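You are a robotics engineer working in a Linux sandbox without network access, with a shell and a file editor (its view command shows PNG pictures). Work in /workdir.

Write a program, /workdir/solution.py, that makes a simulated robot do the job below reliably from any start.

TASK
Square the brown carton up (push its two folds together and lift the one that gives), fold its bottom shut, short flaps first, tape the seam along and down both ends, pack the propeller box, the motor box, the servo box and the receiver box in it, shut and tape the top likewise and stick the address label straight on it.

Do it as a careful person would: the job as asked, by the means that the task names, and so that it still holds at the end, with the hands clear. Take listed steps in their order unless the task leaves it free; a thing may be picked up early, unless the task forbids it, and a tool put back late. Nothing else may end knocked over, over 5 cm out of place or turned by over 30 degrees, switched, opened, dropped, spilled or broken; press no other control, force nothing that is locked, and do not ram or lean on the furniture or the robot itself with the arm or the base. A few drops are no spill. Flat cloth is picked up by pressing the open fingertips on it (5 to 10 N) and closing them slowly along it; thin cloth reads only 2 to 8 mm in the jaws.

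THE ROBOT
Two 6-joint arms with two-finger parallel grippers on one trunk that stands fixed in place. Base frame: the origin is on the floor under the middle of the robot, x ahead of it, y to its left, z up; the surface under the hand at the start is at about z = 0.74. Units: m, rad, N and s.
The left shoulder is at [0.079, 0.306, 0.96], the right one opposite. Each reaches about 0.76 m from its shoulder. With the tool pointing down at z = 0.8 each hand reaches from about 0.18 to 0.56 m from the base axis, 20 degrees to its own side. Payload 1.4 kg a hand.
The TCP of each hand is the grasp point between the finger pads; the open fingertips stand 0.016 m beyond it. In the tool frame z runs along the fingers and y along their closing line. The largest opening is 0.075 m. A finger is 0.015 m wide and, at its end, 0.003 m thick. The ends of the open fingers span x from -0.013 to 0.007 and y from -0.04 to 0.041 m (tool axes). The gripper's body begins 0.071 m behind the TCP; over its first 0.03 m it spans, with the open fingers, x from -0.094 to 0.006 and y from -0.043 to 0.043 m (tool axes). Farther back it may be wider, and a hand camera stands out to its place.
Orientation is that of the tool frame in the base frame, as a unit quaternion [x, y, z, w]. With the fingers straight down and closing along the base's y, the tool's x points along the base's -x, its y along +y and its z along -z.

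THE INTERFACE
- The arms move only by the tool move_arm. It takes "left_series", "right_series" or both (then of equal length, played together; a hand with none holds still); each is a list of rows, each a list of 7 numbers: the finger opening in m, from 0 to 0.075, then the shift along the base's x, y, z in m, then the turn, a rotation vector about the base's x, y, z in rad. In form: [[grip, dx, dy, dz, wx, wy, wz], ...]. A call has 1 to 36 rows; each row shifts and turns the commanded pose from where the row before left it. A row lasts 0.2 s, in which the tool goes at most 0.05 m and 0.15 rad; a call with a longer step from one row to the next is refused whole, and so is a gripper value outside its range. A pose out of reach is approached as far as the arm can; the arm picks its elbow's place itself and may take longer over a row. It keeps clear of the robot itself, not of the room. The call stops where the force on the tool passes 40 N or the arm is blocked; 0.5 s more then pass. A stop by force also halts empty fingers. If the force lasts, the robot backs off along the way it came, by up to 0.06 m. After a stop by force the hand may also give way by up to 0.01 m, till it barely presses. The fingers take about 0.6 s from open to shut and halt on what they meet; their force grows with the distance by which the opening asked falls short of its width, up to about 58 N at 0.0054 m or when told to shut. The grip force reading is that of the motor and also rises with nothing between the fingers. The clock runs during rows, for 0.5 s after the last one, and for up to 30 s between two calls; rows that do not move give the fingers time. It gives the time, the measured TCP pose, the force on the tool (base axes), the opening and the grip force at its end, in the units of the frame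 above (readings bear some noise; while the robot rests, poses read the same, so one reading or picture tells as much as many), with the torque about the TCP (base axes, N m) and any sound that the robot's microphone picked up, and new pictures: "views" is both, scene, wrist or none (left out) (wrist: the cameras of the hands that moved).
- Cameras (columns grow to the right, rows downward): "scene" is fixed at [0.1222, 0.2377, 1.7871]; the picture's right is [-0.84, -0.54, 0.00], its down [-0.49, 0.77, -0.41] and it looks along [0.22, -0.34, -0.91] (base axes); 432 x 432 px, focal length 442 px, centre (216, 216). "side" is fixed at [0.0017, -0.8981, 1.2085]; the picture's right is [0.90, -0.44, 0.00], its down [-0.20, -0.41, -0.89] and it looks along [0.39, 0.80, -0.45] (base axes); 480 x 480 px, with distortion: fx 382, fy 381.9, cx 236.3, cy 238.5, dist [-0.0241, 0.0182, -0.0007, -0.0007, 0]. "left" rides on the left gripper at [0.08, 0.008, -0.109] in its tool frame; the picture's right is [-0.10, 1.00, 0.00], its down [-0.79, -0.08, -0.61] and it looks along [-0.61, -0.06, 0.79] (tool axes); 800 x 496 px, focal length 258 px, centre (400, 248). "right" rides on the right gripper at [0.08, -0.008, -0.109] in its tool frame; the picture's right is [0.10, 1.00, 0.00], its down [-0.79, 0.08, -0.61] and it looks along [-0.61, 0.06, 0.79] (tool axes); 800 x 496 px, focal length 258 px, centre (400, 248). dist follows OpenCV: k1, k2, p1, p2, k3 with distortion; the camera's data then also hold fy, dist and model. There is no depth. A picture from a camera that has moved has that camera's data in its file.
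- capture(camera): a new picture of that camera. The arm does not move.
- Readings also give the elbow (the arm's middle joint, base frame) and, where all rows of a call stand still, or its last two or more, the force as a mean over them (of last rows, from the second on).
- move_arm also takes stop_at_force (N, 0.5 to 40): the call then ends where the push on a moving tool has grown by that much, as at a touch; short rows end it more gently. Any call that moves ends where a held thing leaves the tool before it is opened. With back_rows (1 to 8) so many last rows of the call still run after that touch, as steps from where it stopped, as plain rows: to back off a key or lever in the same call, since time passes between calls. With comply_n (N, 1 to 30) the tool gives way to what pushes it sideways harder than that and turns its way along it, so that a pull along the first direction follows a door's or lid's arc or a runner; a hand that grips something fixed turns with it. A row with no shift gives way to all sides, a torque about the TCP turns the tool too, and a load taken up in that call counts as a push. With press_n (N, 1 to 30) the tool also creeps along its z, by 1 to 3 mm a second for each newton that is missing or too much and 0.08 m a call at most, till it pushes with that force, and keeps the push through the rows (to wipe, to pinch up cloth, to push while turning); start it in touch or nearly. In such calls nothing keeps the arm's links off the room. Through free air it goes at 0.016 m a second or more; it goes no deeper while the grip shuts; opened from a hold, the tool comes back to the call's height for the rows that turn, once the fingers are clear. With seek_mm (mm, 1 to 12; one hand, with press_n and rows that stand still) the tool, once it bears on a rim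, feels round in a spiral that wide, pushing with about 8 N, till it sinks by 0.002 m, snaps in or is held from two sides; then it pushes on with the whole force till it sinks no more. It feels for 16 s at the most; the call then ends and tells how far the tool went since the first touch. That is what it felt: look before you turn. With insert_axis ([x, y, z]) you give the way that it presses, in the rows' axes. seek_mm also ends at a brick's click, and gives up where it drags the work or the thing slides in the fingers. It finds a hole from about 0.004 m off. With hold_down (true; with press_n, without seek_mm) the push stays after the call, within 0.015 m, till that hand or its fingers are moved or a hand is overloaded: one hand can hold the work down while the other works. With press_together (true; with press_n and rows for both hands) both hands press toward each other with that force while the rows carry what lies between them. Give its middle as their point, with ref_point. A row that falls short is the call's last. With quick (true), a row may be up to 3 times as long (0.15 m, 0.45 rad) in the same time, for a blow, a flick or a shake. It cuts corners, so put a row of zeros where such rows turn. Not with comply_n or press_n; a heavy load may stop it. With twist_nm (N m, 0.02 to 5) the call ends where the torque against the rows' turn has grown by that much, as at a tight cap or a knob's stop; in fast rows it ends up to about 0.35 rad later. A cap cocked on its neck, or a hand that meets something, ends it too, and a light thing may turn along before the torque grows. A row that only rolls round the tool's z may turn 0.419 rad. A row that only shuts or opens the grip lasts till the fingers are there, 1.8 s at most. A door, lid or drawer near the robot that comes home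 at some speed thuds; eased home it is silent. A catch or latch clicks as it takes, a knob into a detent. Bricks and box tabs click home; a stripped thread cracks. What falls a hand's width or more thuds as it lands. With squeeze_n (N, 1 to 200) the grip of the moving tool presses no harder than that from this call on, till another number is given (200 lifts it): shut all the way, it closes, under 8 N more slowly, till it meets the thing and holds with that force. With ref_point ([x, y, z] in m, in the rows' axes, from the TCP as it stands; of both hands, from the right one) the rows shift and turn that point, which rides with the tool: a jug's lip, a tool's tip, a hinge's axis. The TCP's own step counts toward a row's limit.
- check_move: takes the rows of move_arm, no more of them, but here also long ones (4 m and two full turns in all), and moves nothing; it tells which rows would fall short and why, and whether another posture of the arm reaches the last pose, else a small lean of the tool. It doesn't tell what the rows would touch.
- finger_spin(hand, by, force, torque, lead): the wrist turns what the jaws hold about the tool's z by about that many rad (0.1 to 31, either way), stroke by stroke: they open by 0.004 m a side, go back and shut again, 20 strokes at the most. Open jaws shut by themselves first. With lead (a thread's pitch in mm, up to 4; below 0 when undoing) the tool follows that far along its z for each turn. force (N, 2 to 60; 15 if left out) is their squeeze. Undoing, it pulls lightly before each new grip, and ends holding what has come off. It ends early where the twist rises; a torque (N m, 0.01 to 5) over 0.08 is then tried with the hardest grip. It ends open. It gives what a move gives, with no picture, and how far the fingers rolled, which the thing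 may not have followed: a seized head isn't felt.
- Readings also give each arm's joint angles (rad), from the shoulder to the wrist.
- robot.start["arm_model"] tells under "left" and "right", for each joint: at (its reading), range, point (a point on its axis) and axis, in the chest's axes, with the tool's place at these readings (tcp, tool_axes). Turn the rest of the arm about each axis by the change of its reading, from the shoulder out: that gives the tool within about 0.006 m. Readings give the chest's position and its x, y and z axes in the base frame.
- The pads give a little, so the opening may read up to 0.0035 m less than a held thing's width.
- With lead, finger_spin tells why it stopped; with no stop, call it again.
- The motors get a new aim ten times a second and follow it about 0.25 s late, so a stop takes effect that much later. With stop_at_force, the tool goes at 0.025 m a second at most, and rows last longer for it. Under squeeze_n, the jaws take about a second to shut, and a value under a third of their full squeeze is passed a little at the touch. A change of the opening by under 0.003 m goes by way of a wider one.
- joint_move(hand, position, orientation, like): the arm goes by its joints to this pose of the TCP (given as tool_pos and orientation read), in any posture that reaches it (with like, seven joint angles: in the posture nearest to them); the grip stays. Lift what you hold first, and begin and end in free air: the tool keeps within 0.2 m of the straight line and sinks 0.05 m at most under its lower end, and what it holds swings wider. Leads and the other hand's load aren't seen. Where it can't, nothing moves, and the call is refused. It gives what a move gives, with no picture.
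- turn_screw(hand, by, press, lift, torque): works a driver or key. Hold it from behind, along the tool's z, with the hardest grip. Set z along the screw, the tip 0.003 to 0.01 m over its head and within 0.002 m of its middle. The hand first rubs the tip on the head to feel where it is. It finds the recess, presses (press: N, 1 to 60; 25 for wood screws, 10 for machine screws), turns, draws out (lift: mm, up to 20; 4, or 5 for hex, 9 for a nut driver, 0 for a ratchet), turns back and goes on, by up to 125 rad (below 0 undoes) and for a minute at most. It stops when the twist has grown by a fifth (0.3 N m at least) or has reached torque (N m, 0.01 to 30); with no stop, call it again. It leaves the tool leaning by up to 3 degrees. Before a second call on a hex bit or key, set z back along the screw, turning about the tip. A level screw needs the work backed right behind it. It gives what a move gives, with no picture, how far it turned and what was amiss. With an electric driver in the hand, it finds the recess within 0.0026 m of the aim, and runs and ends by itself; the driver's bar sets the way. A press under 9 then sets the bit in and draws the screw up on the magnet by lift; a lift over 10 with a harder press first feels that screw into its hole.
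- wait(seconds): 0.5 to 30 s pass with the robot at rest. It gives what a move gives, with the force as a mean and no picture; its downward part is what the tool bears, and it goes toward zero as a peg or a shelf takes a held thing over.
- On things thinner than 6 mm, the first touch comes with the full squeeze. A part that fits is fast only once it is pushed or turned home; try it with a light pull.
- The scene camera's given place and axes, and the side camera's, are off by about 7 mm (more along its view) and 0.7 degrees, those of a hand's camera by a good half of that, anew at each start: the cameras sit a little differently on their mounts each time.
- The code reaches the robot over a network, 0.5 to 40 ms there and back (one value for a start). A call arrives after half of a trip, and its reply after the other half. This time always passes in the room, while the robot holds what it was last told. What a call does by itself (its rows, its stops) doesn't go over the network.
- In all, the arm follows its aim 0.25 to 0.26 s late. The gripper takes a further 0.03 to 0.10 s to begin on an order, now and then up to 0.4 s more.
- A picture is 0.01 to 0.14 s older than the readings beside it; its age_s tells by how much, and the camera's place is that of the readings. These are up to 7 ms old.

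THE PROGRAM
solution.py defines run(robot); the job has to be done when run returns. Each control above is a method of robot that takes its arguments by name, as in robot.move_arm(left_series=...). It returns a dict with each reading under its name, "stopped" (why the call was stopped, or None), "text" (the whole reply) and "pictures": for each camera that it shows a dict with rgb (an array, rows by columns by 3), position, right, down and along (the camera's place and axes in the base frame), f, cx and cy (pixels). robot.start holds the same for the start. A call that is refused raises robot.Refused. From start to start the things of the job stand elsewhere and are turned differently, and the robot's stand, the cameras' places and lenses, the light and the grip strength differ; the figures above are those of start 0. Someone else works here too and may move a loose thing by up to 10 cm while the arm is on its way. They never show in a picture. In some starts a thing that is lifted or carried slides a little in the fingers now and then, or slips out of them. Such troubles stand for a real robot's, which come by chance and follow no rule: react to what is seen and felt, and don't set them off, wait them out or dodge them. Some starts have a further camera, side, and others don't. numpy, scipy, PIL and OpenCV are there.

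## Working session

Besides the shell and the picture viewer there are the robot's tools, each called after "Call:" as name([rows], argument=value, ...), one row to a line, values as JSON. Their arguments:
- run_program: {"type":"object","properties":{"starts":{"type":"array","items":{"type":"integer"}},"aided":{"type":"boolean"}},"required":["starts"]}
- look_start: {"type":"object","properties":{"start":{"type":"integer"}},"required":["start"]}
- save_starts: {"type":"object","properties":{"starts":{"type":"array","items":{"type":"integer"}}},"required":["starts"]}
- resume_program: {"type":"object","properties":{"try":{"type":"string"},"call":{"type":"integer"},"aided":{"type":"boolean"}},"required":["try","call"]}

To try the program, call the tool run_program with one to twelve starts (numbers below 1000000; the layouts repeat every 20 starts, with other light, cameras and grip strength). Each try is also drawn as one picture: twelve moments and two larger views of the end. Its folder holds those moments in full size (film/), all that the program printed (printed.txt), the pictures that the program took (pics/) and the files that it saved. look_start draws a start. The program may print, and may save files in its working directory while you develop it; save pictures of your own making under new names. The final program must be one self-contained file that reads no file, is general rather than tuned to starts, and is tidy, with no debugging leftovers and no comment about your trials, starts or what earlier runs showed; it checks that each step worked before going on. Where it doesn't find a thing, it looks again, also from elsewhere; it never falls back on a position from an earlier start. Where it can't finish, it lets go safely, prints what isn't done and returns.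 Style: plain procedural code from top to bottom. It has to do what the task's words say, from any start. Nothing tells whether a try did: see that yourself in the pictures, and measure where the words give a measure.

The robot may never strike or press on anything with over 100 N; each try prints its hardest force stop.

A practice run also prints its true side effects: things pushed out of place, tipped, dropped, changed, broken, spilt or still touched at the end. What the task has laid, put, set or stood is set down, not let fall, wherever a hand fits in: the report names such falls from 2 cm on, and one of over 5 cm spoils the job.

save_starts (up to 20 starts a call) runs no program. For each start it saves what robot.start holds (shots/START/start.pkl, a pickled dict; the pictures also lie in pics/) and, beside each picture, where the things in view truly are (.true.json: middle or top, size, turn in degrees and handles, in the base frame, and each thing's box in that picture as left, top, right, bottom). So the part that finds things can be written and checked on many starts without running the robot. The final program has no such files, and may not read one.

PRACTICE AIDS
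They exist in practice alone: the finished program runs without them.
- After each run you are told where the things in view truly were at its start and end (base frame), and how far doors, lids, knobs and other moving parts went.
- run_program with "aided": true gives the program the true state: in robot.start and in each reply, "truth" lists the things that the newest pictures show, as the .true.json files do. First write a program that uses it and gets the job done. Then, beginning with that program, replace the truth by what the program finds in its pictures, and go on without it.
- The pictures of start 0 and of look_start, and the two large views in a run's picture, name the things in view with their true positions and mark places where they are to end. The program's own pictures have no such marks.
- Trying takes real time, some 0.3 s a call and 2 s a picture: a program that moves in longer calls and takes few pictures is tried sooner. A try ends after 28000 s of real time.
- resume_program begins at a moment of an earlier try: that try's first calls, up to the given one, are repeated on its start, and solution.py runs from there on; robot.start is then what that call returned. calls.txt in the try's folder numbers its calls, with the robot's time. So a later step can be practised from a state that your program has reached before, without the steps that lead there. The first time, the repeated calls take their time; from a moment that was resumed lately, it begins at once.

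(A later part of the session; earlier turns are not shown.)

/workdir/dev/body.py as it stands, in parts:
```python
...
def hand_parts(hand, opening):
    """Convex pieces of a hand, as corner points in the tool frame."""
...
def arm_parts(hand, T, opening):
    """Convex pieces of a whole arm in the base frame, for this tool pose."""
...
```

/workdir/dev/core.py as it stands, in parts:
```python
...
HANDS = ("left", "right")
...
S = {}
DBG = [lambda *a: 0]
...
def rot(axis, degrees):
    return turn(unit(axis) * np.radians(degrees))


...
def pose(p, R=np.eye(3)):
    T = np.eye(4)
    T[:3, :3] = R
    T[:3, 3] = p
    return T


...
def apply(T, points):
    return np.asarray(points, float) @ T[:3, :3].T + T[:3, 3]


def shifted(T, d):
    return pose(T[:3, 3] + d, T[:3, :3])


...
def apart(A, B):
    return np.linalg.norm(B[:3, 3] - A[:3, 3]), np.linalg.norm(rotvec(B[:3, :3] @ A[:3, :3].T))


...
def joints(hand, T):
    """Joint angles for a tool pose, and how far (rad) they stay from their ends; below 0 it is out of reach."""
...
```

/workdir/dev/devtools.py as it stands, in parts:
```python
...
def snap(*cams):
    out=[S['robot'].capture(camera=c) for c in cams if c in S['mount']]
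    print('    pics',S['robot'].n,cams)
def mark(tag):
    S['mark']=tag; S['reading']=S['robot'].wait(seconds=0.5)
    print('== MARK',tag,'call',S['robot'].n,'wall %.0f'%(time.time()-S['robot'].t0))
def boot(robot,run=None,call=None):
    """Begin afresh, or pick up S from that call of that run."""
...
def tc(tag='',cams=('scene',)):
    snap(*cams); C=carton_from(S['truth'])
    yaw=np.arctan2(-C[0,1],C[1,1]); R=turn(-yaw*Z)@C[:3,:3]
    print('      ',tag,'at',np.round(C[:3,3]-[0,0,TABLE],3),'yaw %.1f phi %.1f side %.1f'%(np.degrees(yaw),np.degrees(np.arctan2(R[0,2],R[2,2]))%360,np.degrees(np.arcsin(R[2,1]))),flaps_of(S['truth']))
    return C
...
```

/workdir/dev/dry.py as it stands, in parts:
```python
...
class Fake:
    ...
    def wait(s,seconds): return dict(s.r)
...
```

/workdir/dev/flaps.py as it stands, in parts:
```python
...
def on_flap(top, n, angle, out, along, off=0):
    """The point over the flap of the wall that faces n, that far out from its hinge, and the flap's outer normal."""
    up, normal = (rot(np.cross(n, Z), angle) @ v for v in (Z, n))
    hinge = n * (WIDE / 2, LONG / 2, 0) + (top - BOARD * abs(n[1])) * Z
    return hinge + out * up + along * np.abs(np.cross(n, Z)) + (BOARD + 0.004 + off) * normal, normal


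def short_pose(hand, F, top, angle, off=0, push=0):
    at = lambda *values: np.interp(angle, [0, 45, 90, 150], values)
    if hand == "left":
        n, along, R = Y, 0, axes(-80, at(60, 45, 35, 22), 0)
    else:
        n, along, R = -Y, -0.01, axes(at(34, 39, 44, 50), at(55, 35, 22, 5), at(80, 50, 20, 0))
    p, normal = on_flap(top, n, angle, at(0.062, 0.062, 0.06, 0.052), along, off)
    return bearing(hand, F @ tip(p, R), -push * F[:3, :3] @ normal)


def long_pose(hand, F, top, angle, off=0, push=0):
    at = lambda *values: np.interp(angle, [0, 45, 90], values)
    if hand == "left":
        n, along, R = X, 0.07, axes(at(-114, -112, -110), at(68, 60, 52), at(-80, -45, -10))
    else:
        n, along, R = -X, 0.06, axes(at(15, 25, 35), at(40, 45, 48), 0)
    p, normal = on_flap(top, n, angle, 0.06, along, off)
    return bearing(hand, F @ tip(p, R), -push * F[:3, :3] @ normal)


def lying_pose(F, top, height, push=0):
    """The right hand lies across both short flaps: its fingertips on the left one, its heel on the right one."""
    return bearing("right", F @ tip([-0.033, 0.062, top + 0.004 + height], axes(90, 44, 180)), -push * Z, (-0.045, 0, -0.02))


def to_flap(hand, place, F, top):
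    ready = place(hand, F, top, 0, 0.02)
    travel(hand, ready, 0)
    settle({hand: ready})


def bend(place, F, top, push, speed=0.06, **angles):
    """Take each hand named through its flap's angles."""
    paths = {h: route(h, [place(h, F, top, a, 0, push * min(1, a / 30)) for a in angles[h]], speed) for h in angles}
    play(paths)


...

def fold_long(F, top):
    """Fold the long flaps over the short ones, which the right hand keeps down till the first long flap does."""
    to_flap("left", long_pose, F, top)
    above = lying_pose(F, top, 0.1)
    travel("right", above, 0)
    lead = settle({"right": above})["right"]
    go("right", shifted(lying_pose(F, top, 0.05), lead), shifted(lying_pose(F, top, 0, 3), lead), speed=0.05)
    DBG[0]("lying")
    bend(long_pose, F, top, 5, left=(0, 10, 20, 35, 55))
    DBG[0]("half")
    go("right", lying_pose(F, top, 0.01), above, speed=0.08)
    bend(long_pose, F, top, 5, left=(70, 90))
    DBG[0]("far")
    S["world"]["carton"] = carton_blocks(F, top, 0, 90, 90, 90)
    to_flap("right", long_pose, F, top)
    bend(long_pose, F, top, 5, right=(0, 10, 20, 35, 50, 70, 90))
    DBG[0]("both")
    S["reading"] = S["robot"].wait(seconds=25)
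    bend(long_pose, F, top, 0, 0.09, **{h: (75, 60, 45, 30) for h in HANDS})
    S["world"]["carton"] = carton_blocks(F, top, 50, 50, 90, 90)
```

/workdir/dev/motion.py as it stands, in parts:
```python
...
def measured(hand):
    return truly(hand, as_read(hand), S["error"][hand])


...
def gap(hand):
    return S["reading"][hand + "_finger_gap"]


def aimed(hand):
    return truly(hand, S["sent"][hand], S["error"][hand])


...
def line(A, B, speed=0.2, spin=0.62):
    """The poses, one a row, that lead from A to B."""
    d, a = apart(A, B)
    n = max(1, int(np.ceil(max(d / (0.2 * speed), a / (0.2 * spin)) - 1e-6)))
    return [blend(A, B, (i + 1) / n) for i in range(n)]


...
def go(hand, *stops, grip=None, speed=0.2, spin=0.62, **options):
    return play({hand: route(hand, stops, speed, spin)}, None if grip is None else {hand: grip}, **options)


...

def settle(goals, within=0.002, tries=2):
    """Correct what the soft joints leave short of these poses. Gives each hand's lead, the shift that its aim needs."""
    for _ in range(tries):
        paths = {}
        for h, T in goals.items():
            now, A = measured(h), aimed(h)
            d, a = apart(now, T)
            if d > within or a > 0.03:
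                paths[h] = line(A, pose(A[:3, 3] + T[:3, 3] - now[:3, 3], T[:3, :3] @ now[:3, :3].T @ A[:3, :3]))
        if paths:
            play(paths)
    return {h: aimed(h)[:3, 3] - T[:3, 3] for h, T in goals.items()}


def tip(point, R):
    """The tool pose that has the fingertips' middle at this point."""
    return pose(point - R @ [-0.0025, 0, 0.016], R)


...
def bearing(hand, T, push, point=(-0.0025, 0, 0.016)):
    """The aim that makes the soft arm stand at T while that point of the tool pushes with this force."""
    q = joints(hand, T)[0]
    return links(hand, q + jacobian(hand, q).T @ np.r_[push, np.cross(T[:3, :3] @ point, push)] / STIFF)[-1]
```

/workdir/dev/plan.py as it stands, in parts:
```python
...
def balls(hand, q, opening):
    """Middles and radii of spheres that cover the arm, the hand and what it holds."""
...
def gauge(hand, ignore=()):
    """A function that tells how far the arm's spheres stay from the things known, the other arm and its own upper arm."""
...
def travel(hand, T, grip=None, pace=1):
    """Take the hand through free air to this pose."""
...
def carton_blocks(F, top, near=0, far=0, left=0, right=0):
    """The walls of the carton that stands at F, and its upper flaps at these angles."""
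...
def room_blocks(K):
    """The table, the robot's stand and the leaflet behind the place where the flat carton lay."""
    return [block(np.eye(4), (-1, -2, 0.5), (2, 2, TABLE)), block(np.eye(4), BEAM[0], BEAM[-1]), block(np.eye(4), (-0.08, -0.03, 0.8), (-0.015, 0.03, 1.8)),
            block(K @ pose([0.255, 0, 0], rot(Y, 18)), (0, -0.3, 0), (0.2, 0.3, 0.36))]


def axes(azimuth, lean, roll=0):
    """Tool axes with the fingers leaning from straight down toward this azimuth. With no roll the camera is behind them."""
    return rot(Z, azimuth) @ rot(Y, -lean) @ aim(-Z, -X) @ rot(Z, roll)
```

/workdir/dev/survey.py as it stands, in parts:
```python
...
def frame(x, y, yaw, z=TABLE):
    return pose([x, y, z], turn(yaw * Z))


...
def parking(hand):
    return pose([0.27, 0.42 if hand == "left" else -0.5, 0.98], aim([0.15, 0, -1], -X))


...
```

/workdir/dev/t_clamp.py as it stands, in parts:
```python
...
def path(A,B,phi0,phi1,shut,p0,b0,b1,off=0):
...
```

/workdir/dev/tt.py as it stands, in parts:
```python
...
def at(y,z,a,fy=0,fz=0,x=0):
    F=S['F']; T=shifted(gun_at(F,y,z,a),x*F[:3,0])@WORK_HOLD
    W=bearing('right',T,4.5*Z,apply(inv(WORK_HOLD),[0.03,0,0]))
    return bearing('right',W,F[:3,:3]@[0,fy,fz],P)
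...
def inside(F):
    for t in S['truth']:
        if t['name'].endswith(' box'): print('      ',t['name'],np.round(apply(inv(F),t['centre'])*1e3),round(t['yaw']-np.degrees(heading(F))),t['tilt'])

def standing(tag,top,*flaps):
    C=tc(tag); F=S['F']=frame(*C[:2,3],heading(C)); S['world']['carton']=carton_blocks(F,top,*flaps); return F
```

View /workdir/tmp/m.png

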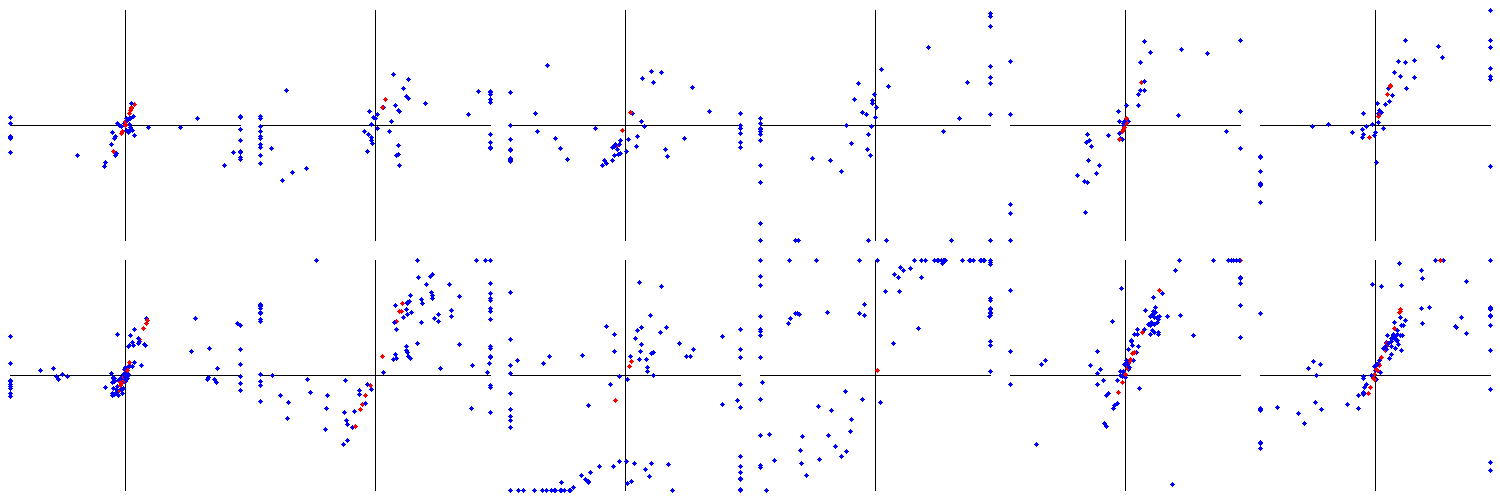

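```bash
cd /workdir; python3 - <<'EOF'
s=open('/workdir/dev/motion.py').read()
s=s.replace('''def settle(goals, within=0.002, tries=2):''','''def settle(goals, within=0.002, tries=3):''')
s=s.replace('''    for _ in range(tries):
        paths = {}
        for h, T in goals.items():
            now, A = measured(h), aimed(h)
            d, a = apart(now, T)
            if d > within or a > 0.03:
                paths[h] = line(A, pose(A[:3, 3] + T[:3, 3] - now[:3, 3], T[:3, :3] @ now[:3, :3].T @ A[:3, :3]))
''','''    for k in range(tries):
        paths = {}
        for h, T in goals.items():
            now, A = measured(h), aimed(h)
            d, a = apart(now, T)
            if a > 0.035 and k == 0:
                paths[h] = line(A, pose(A[:3, 3] + T[:3, 3] - now[:3, 3], T[:3, :3] @ now[:3, :3].T @ A[:3, :3]))
            elif d > within:
                paths[h] = line(A, shifted(A, 0.85 * (T[:3, 3] - now[:3, 3])))
''')
open('/workdir/dev/motion.py','w').write(s)
s=open('/workdir/dev/flaps.py').read()
s=s.replace('''    return bearing("right", F @ tip([-0.033, 0.062, top + 0.004 + height], axes(90, 44, 180)), -push * Z, (-0.045, 0, -0.02))''','''    return F @ tip([-0.033, 0.062, top - 0.002 + height], axes(90, 42, 180))


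def hinge_pose(F, top, angle, off=0):
    """The left hand's jaws round the left edge of the far long flap, which stands at this angle."""
    return F @ pose([(WIDE + BOARD) / 2, 0, top], rot(Y, -angle)) @ pose([0, 0.103 + off, 0.06 + off / 3], axes(-90, 66))''').replace("def lying_pose(F, top, height, push=0)","def lying_pose(F, top, height)")
s=s[:s.index("def fold_long")]+'''def start_long(F, top):
    """Get the long flaps over short flaps that spring up: the right hand keeps these down till a long flap does."""
    above, ready = lying_pose(F, top, 0.1), hinge_pose(F, top, 0, 0.05)
    travel("left", ready, 0.04)
    lead = settle({"left": ready})["left"]
    go("left", shifted(hinge_pose(F, top, 0), lead), speed=0.06)
    lead = settle({"left": hinge_pose(F, top, 0)})["left"]
    go("left", aimed("left"), grip=0, squeeze_n=200)
    DBG[0]("pinched", gap("left"))
    travel("right", above, 0)
    go("right", shifted(lying_pose(F, top, 0), settle({"right": above})["right"]), speed=0.06)
    settle({"right": lying_pose(F, top, 0)})
    DBG[0]("lying")
    go("left", *[shifted(hinge_pose(F, top, a), lead) for a in (12, 24, 36, 48)], speed=0.05, spin=0.3)
    DBG[0]("half")
    go("right", lying_pose(F, top, 0.02), above, speed=0.08)
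    S["world"]["carton"] = carton_blocks(F, top, 0, 48, 90, 90)
    to_flap("right", long_pose, F, top)
    bend(long_pose, F, top, 9, right=(0, 10, 20, 35, 50, 70, 90))
    DBG[0]("near")
    go("left", *[shifted(hinge_pose(F, top, a), lead) for a in (36, 24)], speed=0.08)
    go("left", aimed("left"), aimed("left"), grip=0.03)
    go("left", hinge_pose(F, top, 24, 0.05), speed=0.08)
    S["world"]["carton"] = carton_blocks(F, top, 90, 24, 90, 90)
    to_flap("left", long_pose, F, top)
    bend(long_pose, F, top, 5, left=(20, 35, 50, 70, 90))
    DBG[0]("both")


def fold_long(F, top, hold):
    if hold:
        start_long(F, top)
    else:
        for hand in HANDS[::-1]:
            to_flap(hand, long_pose, F, top)
        bend(long_pose, F, top, 5, **{h: (0, 10, 20, 35, 50, 70, 90) for h in HANDS})
    S["reading"] = S["robot"].wait(seconds=25)
    bend(long_pose, F, top, 0, 0.09, **{h: (75, 60, 45, 30) for h in HANDS})
    S["world"]["carton"] = carton_blocks(F, top, 50, 50, 90, 90)
'''
open('/workdir/dev/flaps.py','w').write(s)
EOF
cat > dev/t_pose.py <<'EOF'
from devtools import *
from flaps import *
S['error']={h:np.zeros(9) for h in HANDS}; S['load']={h:np.zeros((0,4)) for h in HANDS}; S['sent']={h:parking(h) for h in HANDS}; S['reading']={h+'_finger_gap':0.075 for h in HANDS}
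S['world']={'room':room_blocks(frame(0.6,0,0))}
FS=[frame(x,y,np.radians(a)) for x,y,a in ((0.335,-0.15,26),(0.335,-0.165,33),(0.375,-0.14,30),(0.425,-0.14,26),(0.425,-0.165,33))]
def score(hand,T,F=None,g=0):
    q,room=joints(hand,T); P,r=balls(hand,q,g); d=gauge(hand,HANDS)(P,r).min()
    return room,d
if __name__=='__main__':
  for top in (0.1045,0.1863):
    for name,h,f in (('lying','right',lambda F:[lying_pose(F,top,z) for z in (0,0.1)]),('hinge','left',lambda F:[hinge_pose(F,top,a,o) for a,o in ((0,0.05),(0,0),(48,0))]),
          ('longR','right',lambda F:[long_pose('right',F,top,a,o,p) for a,o,p in ((0,0.02,0),(45,0,5),(90,0,9))]),('longL','left',lambda F:[long_pose('left',F,top,a,o,p) for a,o,p in ((0,0.02,0),(45,0,5),(90,0,5))]),
          ('shortR','right',lambda F:[short_pose('right',F,top,a,o,p) for a,o,p in ((0,0.02,0),(90,0,3),(150,0,3))]),('shortL','left',lambda F:[short_pose('left',F,top,a,o,p) for a,o,p in ((0,0.02,0),(90,0,3),(150,0,3))])):
        r=np.array([[score(h,T) for T in f(F)] for F in FS]); print(top,name,'room',r[...,0].min(0).round(2),'clear',r[...,1].min(0).round(3))
    best=[]
    for az in range(-20,100,10):
      for lean in range(10,80,10):
        for roll in range(-120,121,20):
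            p,n=on_flap(top,-X,0,0.06,0.06,0.02); R=axes(az,lean,roll)
            if R[0,2]<0.3: continue
            P=np.vstack(hand_parts('right',0)[1:4:2]+hand_parts('right',0)[4:]); P=apply(tip(p+0.02*X,R),P); P=P[(abs(P[:,1])<0.13)&(P[:,2]<top+0.09)]; c=(-0.0885-P[:,0]).min() if len(P) else 0.05
            r=np.array([score('right',F@tip(p,R)) for F in FS]).min(0)
            best.append((min(r[0]/8,r[1],c),az,lean,roll,*r,c))
    best.sort(reverse=True); print(np.round(best[:6],3))
EOF
cd dev; python3 t_pose.py
```

```text
0.1045 lying room [0.37 0.05] clear [0.091 0.128]
0.1045 hinge room [0.47 0.63 0.44] clear [0.061 0.085 0.062]
0.1045 longR room [0.36 0.37 0.3 ] clear [-0.036  0.034  0.001]
0.1045 longL room [0.49 0.7  0.91] clear [0.115 0.056 0.07 ]
0.1045 shortR room [0.58 0.68 0.69] clear [0.091 0.104 0.058]
0.1045 shortL room [0.44 1.13 0.89] clear [0.002 0.029 0.018]
[[  0.059  60.     40.      0.      0.509   0.059   0.07 ]
 [  0.05   50.     40.    -20.      0.419   0.058   0.05 ]
 [  0.05   50.     30.    -20.      0.539   0.059   0.05 ]
 [  0.05   40.     30.    -40.      0.47    0.059   0.05 ]
 [  0.05   30.     30.    100.      0.409   0.058   0.05 ]
 [  0.05   30.     30.    -40.      0.452   0.051   0.05 ]]
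0.1863 lying room [ 0.11 -0.26] clear [0.127 0.124]
0.1863 hinge room [0.69 0.8  0.56] clear [0.11  0.117 0.099]
0.1863 longR room [0.58 0.68 0.54] clear [0.005 0.05  0.053]
0.1863 longL room [0.49 0.7  0.93] clear [0.121 0.116 0.099]
0.1863 shortR room [0.3  0.37 0.41] clear [0.083 0.116 0.13 ]
0.1863 shortL room [0.67 0.84 0.61] clear [0.083 0.104 0.093]
[[  0.061  20.     40.    100.      0.485   0.076   0.069]
 [  0.055 -10.     50.     40.      0.438   0.058   0.143]
 [  0.052 -20.     50.     20.      0.47    0.052   0.146]
 [  0.052  30.     40.    100.      0.443   0.062   0.052]
 [  0.051  30.     50.    -40.      0.485   0.051   0.084]
 [  0.05   10.     50.     80.      0.403   0.064   0.069]]
```

```bash
cd /workdir/dev; cat > t_pose2.py <<'EOF'
from t_pose import *
import itertools
def body_clear(hand,T,top,flaps):
    S2=S['world']; S['world']={'c':carton_blocks(np.eye(4),top,*flaps)}
    f=FINGER[2:]; P=np.vstack([f,f*[1,-1,1,1],PALM]); d=(gauge(hand,HANDS)(apply(T,P[:,:3]))-P[:,3]).min(); S['world']=S2; return d
def search(hand,n,along,keys,flaps,other,grid,tops=(0.1045,0.1863),out=0.06):
    res={}
    for a in keys:
        c=[]
        for az,lean,roll in grid:
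            R=axes(az,lean,roll); worst=np.ones(4)
            for top in tops:
                p,nn=on_flap(top,n,a,out,along); T=tip(p,R)
                worst[2]=min(worst[2],body_clear(hand,T,top,flaps(a)))
                if worst[2]<0.003: break
                for F in FS:
                    TT=bearing(hand,F@tip(p+0.02*nn*(a==0),R),-5*(a>0)*F[:3,:3]@nn); r=score(hand,TT); worst[:2]=np.minimum(worst[:2],r)
                    if worst[0]<0.1: break
                    for O in other(F,top,a):
                        o=HANDS[hand=='left']; A,ra=balls(hand,joints(hand,TT)[0],0); B,rb=balls(o,joints(o,O)[0],0)
                        worst[3]=min(worst[3],(np.linalg.norm(A[:,None]-B,axis=2)-ra[:,None]-rb).min())
                if worst[0]<0.1: break
            c.append((min(worst[0]/8,worst[1],worst[2]*4,worst[3]),az,lean,roll,*worst))
        c.sort(reverse=True); print(a); print(np.round(c[:7],3))
if __name__=='__main__':
  grid=list(itertools.product(range(10,90,10),range(20,70,10),range(-60,121,20)))
  search('right',-X,0.06,(0,45,90),lambda a:(a,0,90,90),lambda F,top,a:[long_pose('left',F,top,a),hinge_pose(F,top,48)],grid)
  grid=list(itertools.product(range(-120,-50,10),range(30,70,10),range(-60,61,30)))
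  search('left',Y,0,(0,),lambda a:(0,0,a,a),lambda F,top,a:[],grid)
EOF
time python3 t_pose2.py
```

```text
0
[[  0.04   30.     40.    -40.      0.335   0.04    0.01    0.082]
 [  0.038  10.     30.    -60.      0.422   0.039   0.01    0.067]
 [  0.037  30.     40.    -60.      0.295   0.045   0.011   0.084]
 [  0.036  10.     30.    100.      0.337   0.053   0.009   0.083]
 [  0.035  20.     40.    -60.      0.284   0.044   0.012   0.081]
 [  0.035  20.     30.    -60.      0.41    0.058   0.009   0.073]
 [  0.032  10.     40.     80.      0.256   0.047   0.01    0.084]]
45
[[  0.06   50.     30.    120.      0.521   0.105   0.015   0.061]
 [  0.06   40.     30.    120.      0.541   0.109   0.019   0.06 ]
 [  0.06   60.     50.     20.      0.478   0.063   0.017   0.062]
 [  0.059  50.     30.    100.      0.511   0.078   0.015   0.059]
 [  0.058  50.     40.    100.      0.562   0.064   0.015   0.065]
 [  0.058  30.     30.    120.      0.468   0.103   0.023   0.058]
 [  0.058  40.     30.    100.      0.596   0.094   0.018   0.058]]
90
[[  0.049  10.     30.     80.      0.421   0.069   0.023   0.049]
 [  0.048  20.     30.     80.      0.478   0.07    0.023   0.048]
 [  0.047  40.     40.     80.      0.465   0.055   0.018   0.047]
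 [  0.047  30.     30.    100.      0.483   0.086   0.022   0.047]
 [  0.047  30.     40.     80.      0.373   0.054   0.018   0.049]
 [  0.047  30.     30.     80.      0.536   0.071   0.023   0.047]
 [  0.046  40.     40.    100.      0.424   0.075   0.017   0.046]]
0
[[   0.065 -100.      50.      60.       0.523    0.079    0.016    1.   ]
 [   0.065  -80.      50.     -60.       0.535    0.065    0.016    1.   ]
 [   0.065  -70.      50.     -60.       0.519    0.065    0.016    1.   ]
 [   0.064 -120.      60.      30.       0.514    0.091    0.017    1.   ]
 [   0.058  -90.      50.      60.       0.523    0.077    0.014    1.   ]
 [   0.058  -90.      50.     -60.       0.575    0.065    0.014    1.   ]
 [   0.058 -110.      60.      30.       0.464    0.086    0.018    1.   ]]
real	2m18.580s
user	2m15.781s
sys	0m0.103s
```

```bash
cd /workdir; python3 - <<'EOF'
s=open('/workdir/dev/flaps.py').read()
s=s.replace("axes(-80, at(60, 45, 35, 22), 0)","axes(at(-105, -95, -90, -90), at(55, 45, 35, 22), at(40, 20, 0, 0))")
s=s.replace("axes(at(15, 25, 35), at(40, 45, 48), 0)","axes(at(15, 35, 32), at(36, 32, 32), at(92, 100, 95))")
s=s.replace("axes(90, 42, 180))","axes(90, 42 + 150 * height, 180))")
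open('/workdir/dev/flaps.py','w').write(s)
EOF
cd dev; python3 t_pose.py | grep room; cd ..; cat > solution.py <<'EOF'
import sys; sys.path.insert(0,'/workdir/dev')
from tt import *
def run(robot):
    boot(robot,'057',418); robot=S['robot']; robot.quiet=True; top=0.1045
    DBG[0]=lambda *a: tc(str(a),('side','scene'))
    F=standing('short',top,0,0,60,60); inside(F)
    fold_long(F,top,True); mark('long')
    F=standing('long',top,50,50,90,90); snap('side')
EOF
python3 dev/dry.py 057 418
```

```text
0.1045 lying room [ 0.37 -0.12] clear [0.091 0.099]
0.1045 hinge room [0.47 0.63 0.44] clear [0.061 0.085 0.062]
0.1045 longR room [0.29 0.53 0.47] clear [0.055 0.1   0.075]
0.1045 longL room [0.49 0.7  0.91] clear [0.115 0.056 0.07 ]
0.1045 shortR room [0.58 0.68 0.69] clear [0.091 0.104 0.058]
0.1045 shortL room [0.51 1.13 0.89] clear [0.086 0.044 0.031]
0.1863 lying room [ 0.11 -0.4 ] clear [0.127 0.101]
0.1863 hinge room [0.69 0.8  0.56] clear [0.11  0.117 0.099]
0.1863 longR room [0.48 0.65 0.7 ] clear [0.083 0.11  0.104]
0.1863 longL room [0.49 0.7  0.93] clear [0.121 0.116 0.099]
0.1863 shortR room [0.3  0.37 0.41] clear [0.083 0.116 0.13 ]
0.1863 shortL room [0.75 0.84 0.61] clear [0.14  0.111 0.099]
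   tight travel to_flap start_long {'left room': '0.01'}
dry run ok, t = 738.5
```

```bash
cd /workdir; sed -i 's/42 + 150 \* height/42 - 120 * height/' dev/flaps.py; cd dev; python3 t_pose.py | grep lying; cd ..; python3 dev/dry.py 057 418
```

```text
0.1045 lying room [0.37 0.14] clear [0.091 0.133]
0.1863 lying room [ 0.11 -0.19] clear [0.127 0.133]
   tight travel to_flap start_long {'left room': '0.01'}
dry run ok, t = 737.7
```

Call:
resume_program(try="057_start2", call=418, aided=true)

```text
start 2: the program crashed; ended at 737 s after 30 calls; force stops 0; side effects: none; picture: runs/058_start2/film.png
truly, at the start (base frame, m): brown carton middle [0.401, -0.038, 0.742], turned -103.0 degrees; propeller box middle [0.577, -0.165, 0.757], turned -105.0 degrees; brown carton inside top [0.357, -0.029, 0.828], turned -103.0 degrees; motor box middle [0.305, 0.18, 0.76], turned 82.0 degrees; servo box middle [0.456, 0.267, 0.758], turned -66.0 degrees; receiver box middle [0.465, 0.155, 0.753], turned 115.0 degrees; address label middle [0.581, 0.193, 0.815], turned -103.0 degrees; brown carton back bottom flap middle [0.272, -0.184, 0.752], turned to 0.0 degrees (shut 90.0, open 0.0); brown carton back wall middle [0.364, -0.204, 0.752], turned to 178.0 degrees (shut 90.0, open 0.0); brown carton front bottom flap middle [0.309, -0.018, 0.742], turned to 0.0 degrees (shut 90.0, open 0.0); brown carton right bottom flap middle [0.268, -0.219, 0.745], turned to -0.0 degrees (shut 90.0, open 0.0); brown carton left bottom flap middle [0.321, 0.016, 0.749], turned to 0.0 degrees (shut 90.0, open 0.0); brown carton right wall middle [0.356, -0.239, 0.745], turned to 2.0 degrees (shut 90.0, open 0.0); brown carton left wall middle [0.409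, -0.004, 0.749], turned to 2.0 degrees (shut 90.0, open 0.0); brown carton back top flap middle [0.455, -0.225, 0.752], turned to 0.0 degrees (shut 90.0, open 0.0); brown carton front top flap middle [0.493, -0.059, 0.742], turned to 0.0 degrees (shut 90.0, open 0.0)
truly, at the end (base frame, m): brown carton middle [0.495, -0.005, 0.793], turned -58.0 degrees; propeller box middle [0.443, -0.007, 0.764], turned 123.0 degrees; brown carton inside top [0.422, -0.051, 0.748], turned -58.0 degrees; servo box middle [0.394, -0.055, 0.815], turned -54.0 degrees; receiver box middle [0.44, -0.016, 0.794], turned -57.0 degrees; address label middle [0.581, 0.193, 0.815], turned -103.0 degrees; brown carton back top flap middle [0.354, -0.097, 0.886], turned to 6.7 degrees (shut 90.0, open 0.0); brown carton back wall middle [0.349, -0.099, 0.792], turned to 91.3 degrees (shut 90.0, open 0.0); brown carton left top flap middle [0.382, 0.015, 0.842], turned to 86.5 degrees (shut 90.0, open 0.0); brown carton back bottom flap middle [0.386, -0.077, 0.742], turned to 89.9 degrees (shut 90.0, open 0.0); brown carton left wall middle [0.358, 0.051, 0.792], turned to 88.7 degrees (shut 90.0, open 0.0); brown carton front top flap middle [0.481, -0.014, 0.883], turned to 23.0 degrees (shut 90.0, open 0.0); brown carton right top flap middle [0.463, -0.12, 0.846], turned to 80.8 degrees (shut 90.0, open 0.0); brown carton right bottom flap middle [0.463, -0.12, 0.746], turned to 89.7 degrees (shut 90.0, open 0.0); brown carton right wall middle [0.486, -0.156, 0.792], turned to 88.7 degrees (shut 90.0, open 0.0); brown carton front bottom flap middle [0.459, -0.028, 0.742], turned to 90.0 degrees (shut 90.0, open 0.0)
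truly, parts that move: brown carton back bottom flap turns from 90 (shut) to 0 (open) degrees: 0 at the start, 0 to 90 on the way, 89.9 at the end; brown carton back wall turns from 90 (shut) to 0 (open) degrees: 178 at the start, 91.3 to 178 on the way, 91.3 at the end; brown carton front bottom flap turns from 90 (shut) to 0 (open) degrees: 0 at the start, 0 to 90.1 on the way, 90 at the end; brown carton right bottom flap turns from 90 (shut) to 0 (open) degrees: -0 at the start, -0 to 89.8 on the way, 89.7 at the end; brown carton left bottom flap turns from 90 (shut) to 0 (open) degrees: 0 at the start, 0 to 89.8 on the way, 89.7 at the end; brown carton right wall turns from 90 (shut) to 0 (open) degrees: 2 at the start, 2 to 88.7 on the way, 88.7 at the end; brown carton left wall turns from 90 (shut) to 0 (open) degrees: 2 at the start, 2 to 88.7 on the way, 88.7 at the end; brown carton back top flap turns from 90 (shut) to 0 (open) degrees: 0 at the start, -5.4 to 18.6 on the way, 6.7 at the end
Traceback (most recent call last):
  File "solution.py", line 7, in run
    fold_long(F,top,True); mark('long')
    ~~~~~~~~~^^^^^^^^^^^^
  File "/workdir/dev/flaps.py", line 94, in fold_long
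    start_long(F, top)
    ~~~~~~~~~~^^^^^^^^
  File "/workdir/dev/flaps.py", line 87, in start_long
    to_flap("left", long_pose, F, top)
    ~~~~~~~^^^^^^^^^^^^^^^^^^^^^^^^^^^
  File "/workdir/dev/flaps.py", line 43, in to_flap
    travel(hand, ready, 0)
    ~~~~~~^^^^^^^^^^^^^^^^
  File "/workdir/dev/plan.py", line 97, in travel
    raise Trouble(f"the {hand} hand was stopped on its way")
motion.Trouble: the left hand was stopped on its way
```

```bash
cd /workdir; dev/V 3 480 side:60,80,420,400
```

```text
resumed; off by [array([ 0.1,  0. , -0.1]), array([ 0. , -0.1,  0.1])]
       short at [ 0.366 -0.153  0.052] yaw 25.3 phi 0.1 side -0.1 BB=90 BW=92 FB=90 FT=-2 LT=54 LW=88 RB=90 RT=77 RW=88
       propeller box [42. 26. 24.] 90 0
       receiver box [35. 20. 54.] -90 0
       ('pinched', 0.0029) at [ 0.363 -0.156  0.052] yaw 25.8 phi 0.1 side -0.1 BB=90 BW=92 FB=90 LT=54 LW=88 RB=90 RT=77 RW=88
       ('lying',) at [ 0.363 -0.156  0.052] yaw 25.8 phi 0.1 side -0.1 BB=90 BW=92 FB=90 LT=89 LW=88 RB=90 RT=96 RW=88
#435 t=719.1 L e=[4 0 5] a=6.8 F=[3 0 6] g=0.0029  {'the right forearm leant on something, up to 14 N': ''}
       ('half',) at [ 0.381 -0.152  0.052] yaw 33.3 phi 0.1 side -0.0 BB=90 BT=-5 BW=92 FB=90 FT=40 LT=89 LW=88 RB=90 RT=95 RW=88
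#438 t=721.4 R e=[ 0 -1 -2] a=1.8 F=[ 0 -1 -2] g=0.0001  {'the right forearm leant on something, up to 13 N': ''}
       ('near',) at [ 0.402 -0.131  0.054] yaw 36.8 phi 359.2 side -0.0 BB=90 BT=18 FB=90 FT=45 LT=88 RB=90 RT=86
#448 t=736.6 L e=[-38 137  16] a=127.5 F=[0 0 1] g=0.0001  STOP row 8 (left hand): the held thing left the tool
(1440, 852)
```

View /workdir/tmp/m.png

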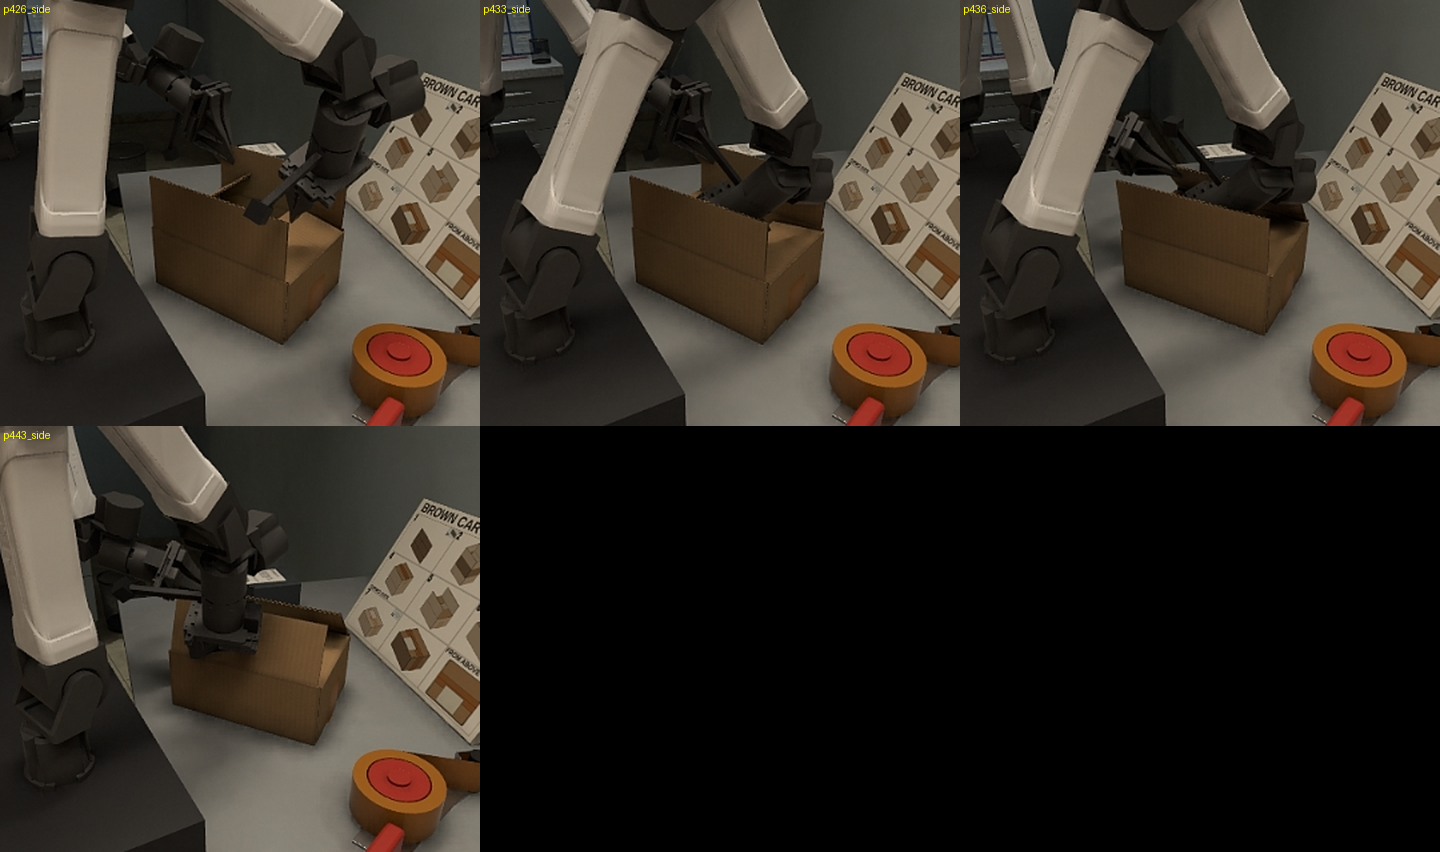

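```bash
cd /workdir/dev; cat > t_pose3.py <<'EOF'
from t_pose import *
top=0.1045
def dense(parts): 
    return np.vstack([np.vstack([(1-t)*p[:,None]+t*p[None] for t in (0,0.33,0.5)]).reshape(-1,3) for p in parts])
def clear(hand,T,F,flaps,parts,which):
    S['world']={'c':[carton_blocks(F,top,*flaps)[i] for i in which]}
    ap=arm_parts(hand,T,0); return gauge(hand,HANDS)(dense([ap[i] for i in parts])).min()
for az,x in ((90,-0.033),(82,-0.025),(75,-0.015),(75,-0.025),(68,-0.01)):
    out=[]
    for F in FS:
        T=F@tip([x,0.062,top-0.002],axes(az,42,180))
        out.append([joints('right',T)[1],clear('right',T,F,(0,0,90,90),(1,3,4,5,8),(1,))]+[clear('right',T,F,(0,a,90,90),range(11),(3,)) for a in (30,35,40,45)])
    print(az,x,np.min(out,0).round(3))
for lean,y in ((66,0.103),(75,0.107),(82,0.11),(90,0.11)):
    out=[]
    for F in FS:
        Ts=[F@pose([0.08675,0,top],rot(Y,-a))@pose([0,y,0.06],axes(-90,lean)) for a in (0,35,70)]
        row=[joints('left',T)[1] for T in Ts]+[clear('left',Ts[2],F,(0,70,90,90),range(1,11),(0,1,4,5))]
        S['world']={'room':room_blocks(frame(0.6,0,0))}; row+=[score('left',T)[1] for T in Ts]
        out.append(row)
    print(lean,np.min(out,0).round(3))
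EOF
python3 t_pose3.py
```

```text
90 -0.033 [ 0.369  0.009 -0.001 -0.002 -0.002 -0.002]
82 -0.025 [ 0.506 -0.001  0.01   0.006  0.003  0.001]
75 -0.015 [ 0.501 -0.002  0.018  0.013  0.011  0.01 ]
75 -0.025 [ 0.515 -0.001  0.027  0.023  0.019  0.017]
68 -0.01 [ 0.325 -0.001  0.03   0.026  0.023  0.019]
66 [ 0.626  0.494 -0.006  0.004  0.085  0.073  0.005]
75 [ 0.49   0.349 -0.202  0.014  0.08   0.076 -0.003]
82 [ 0.299  0.096 -0.339  0.014  0.064  0.053 -0.012]
90 [-0.049 -0.187 -0.458  0.015  0.046  0.027 -0.024]
```

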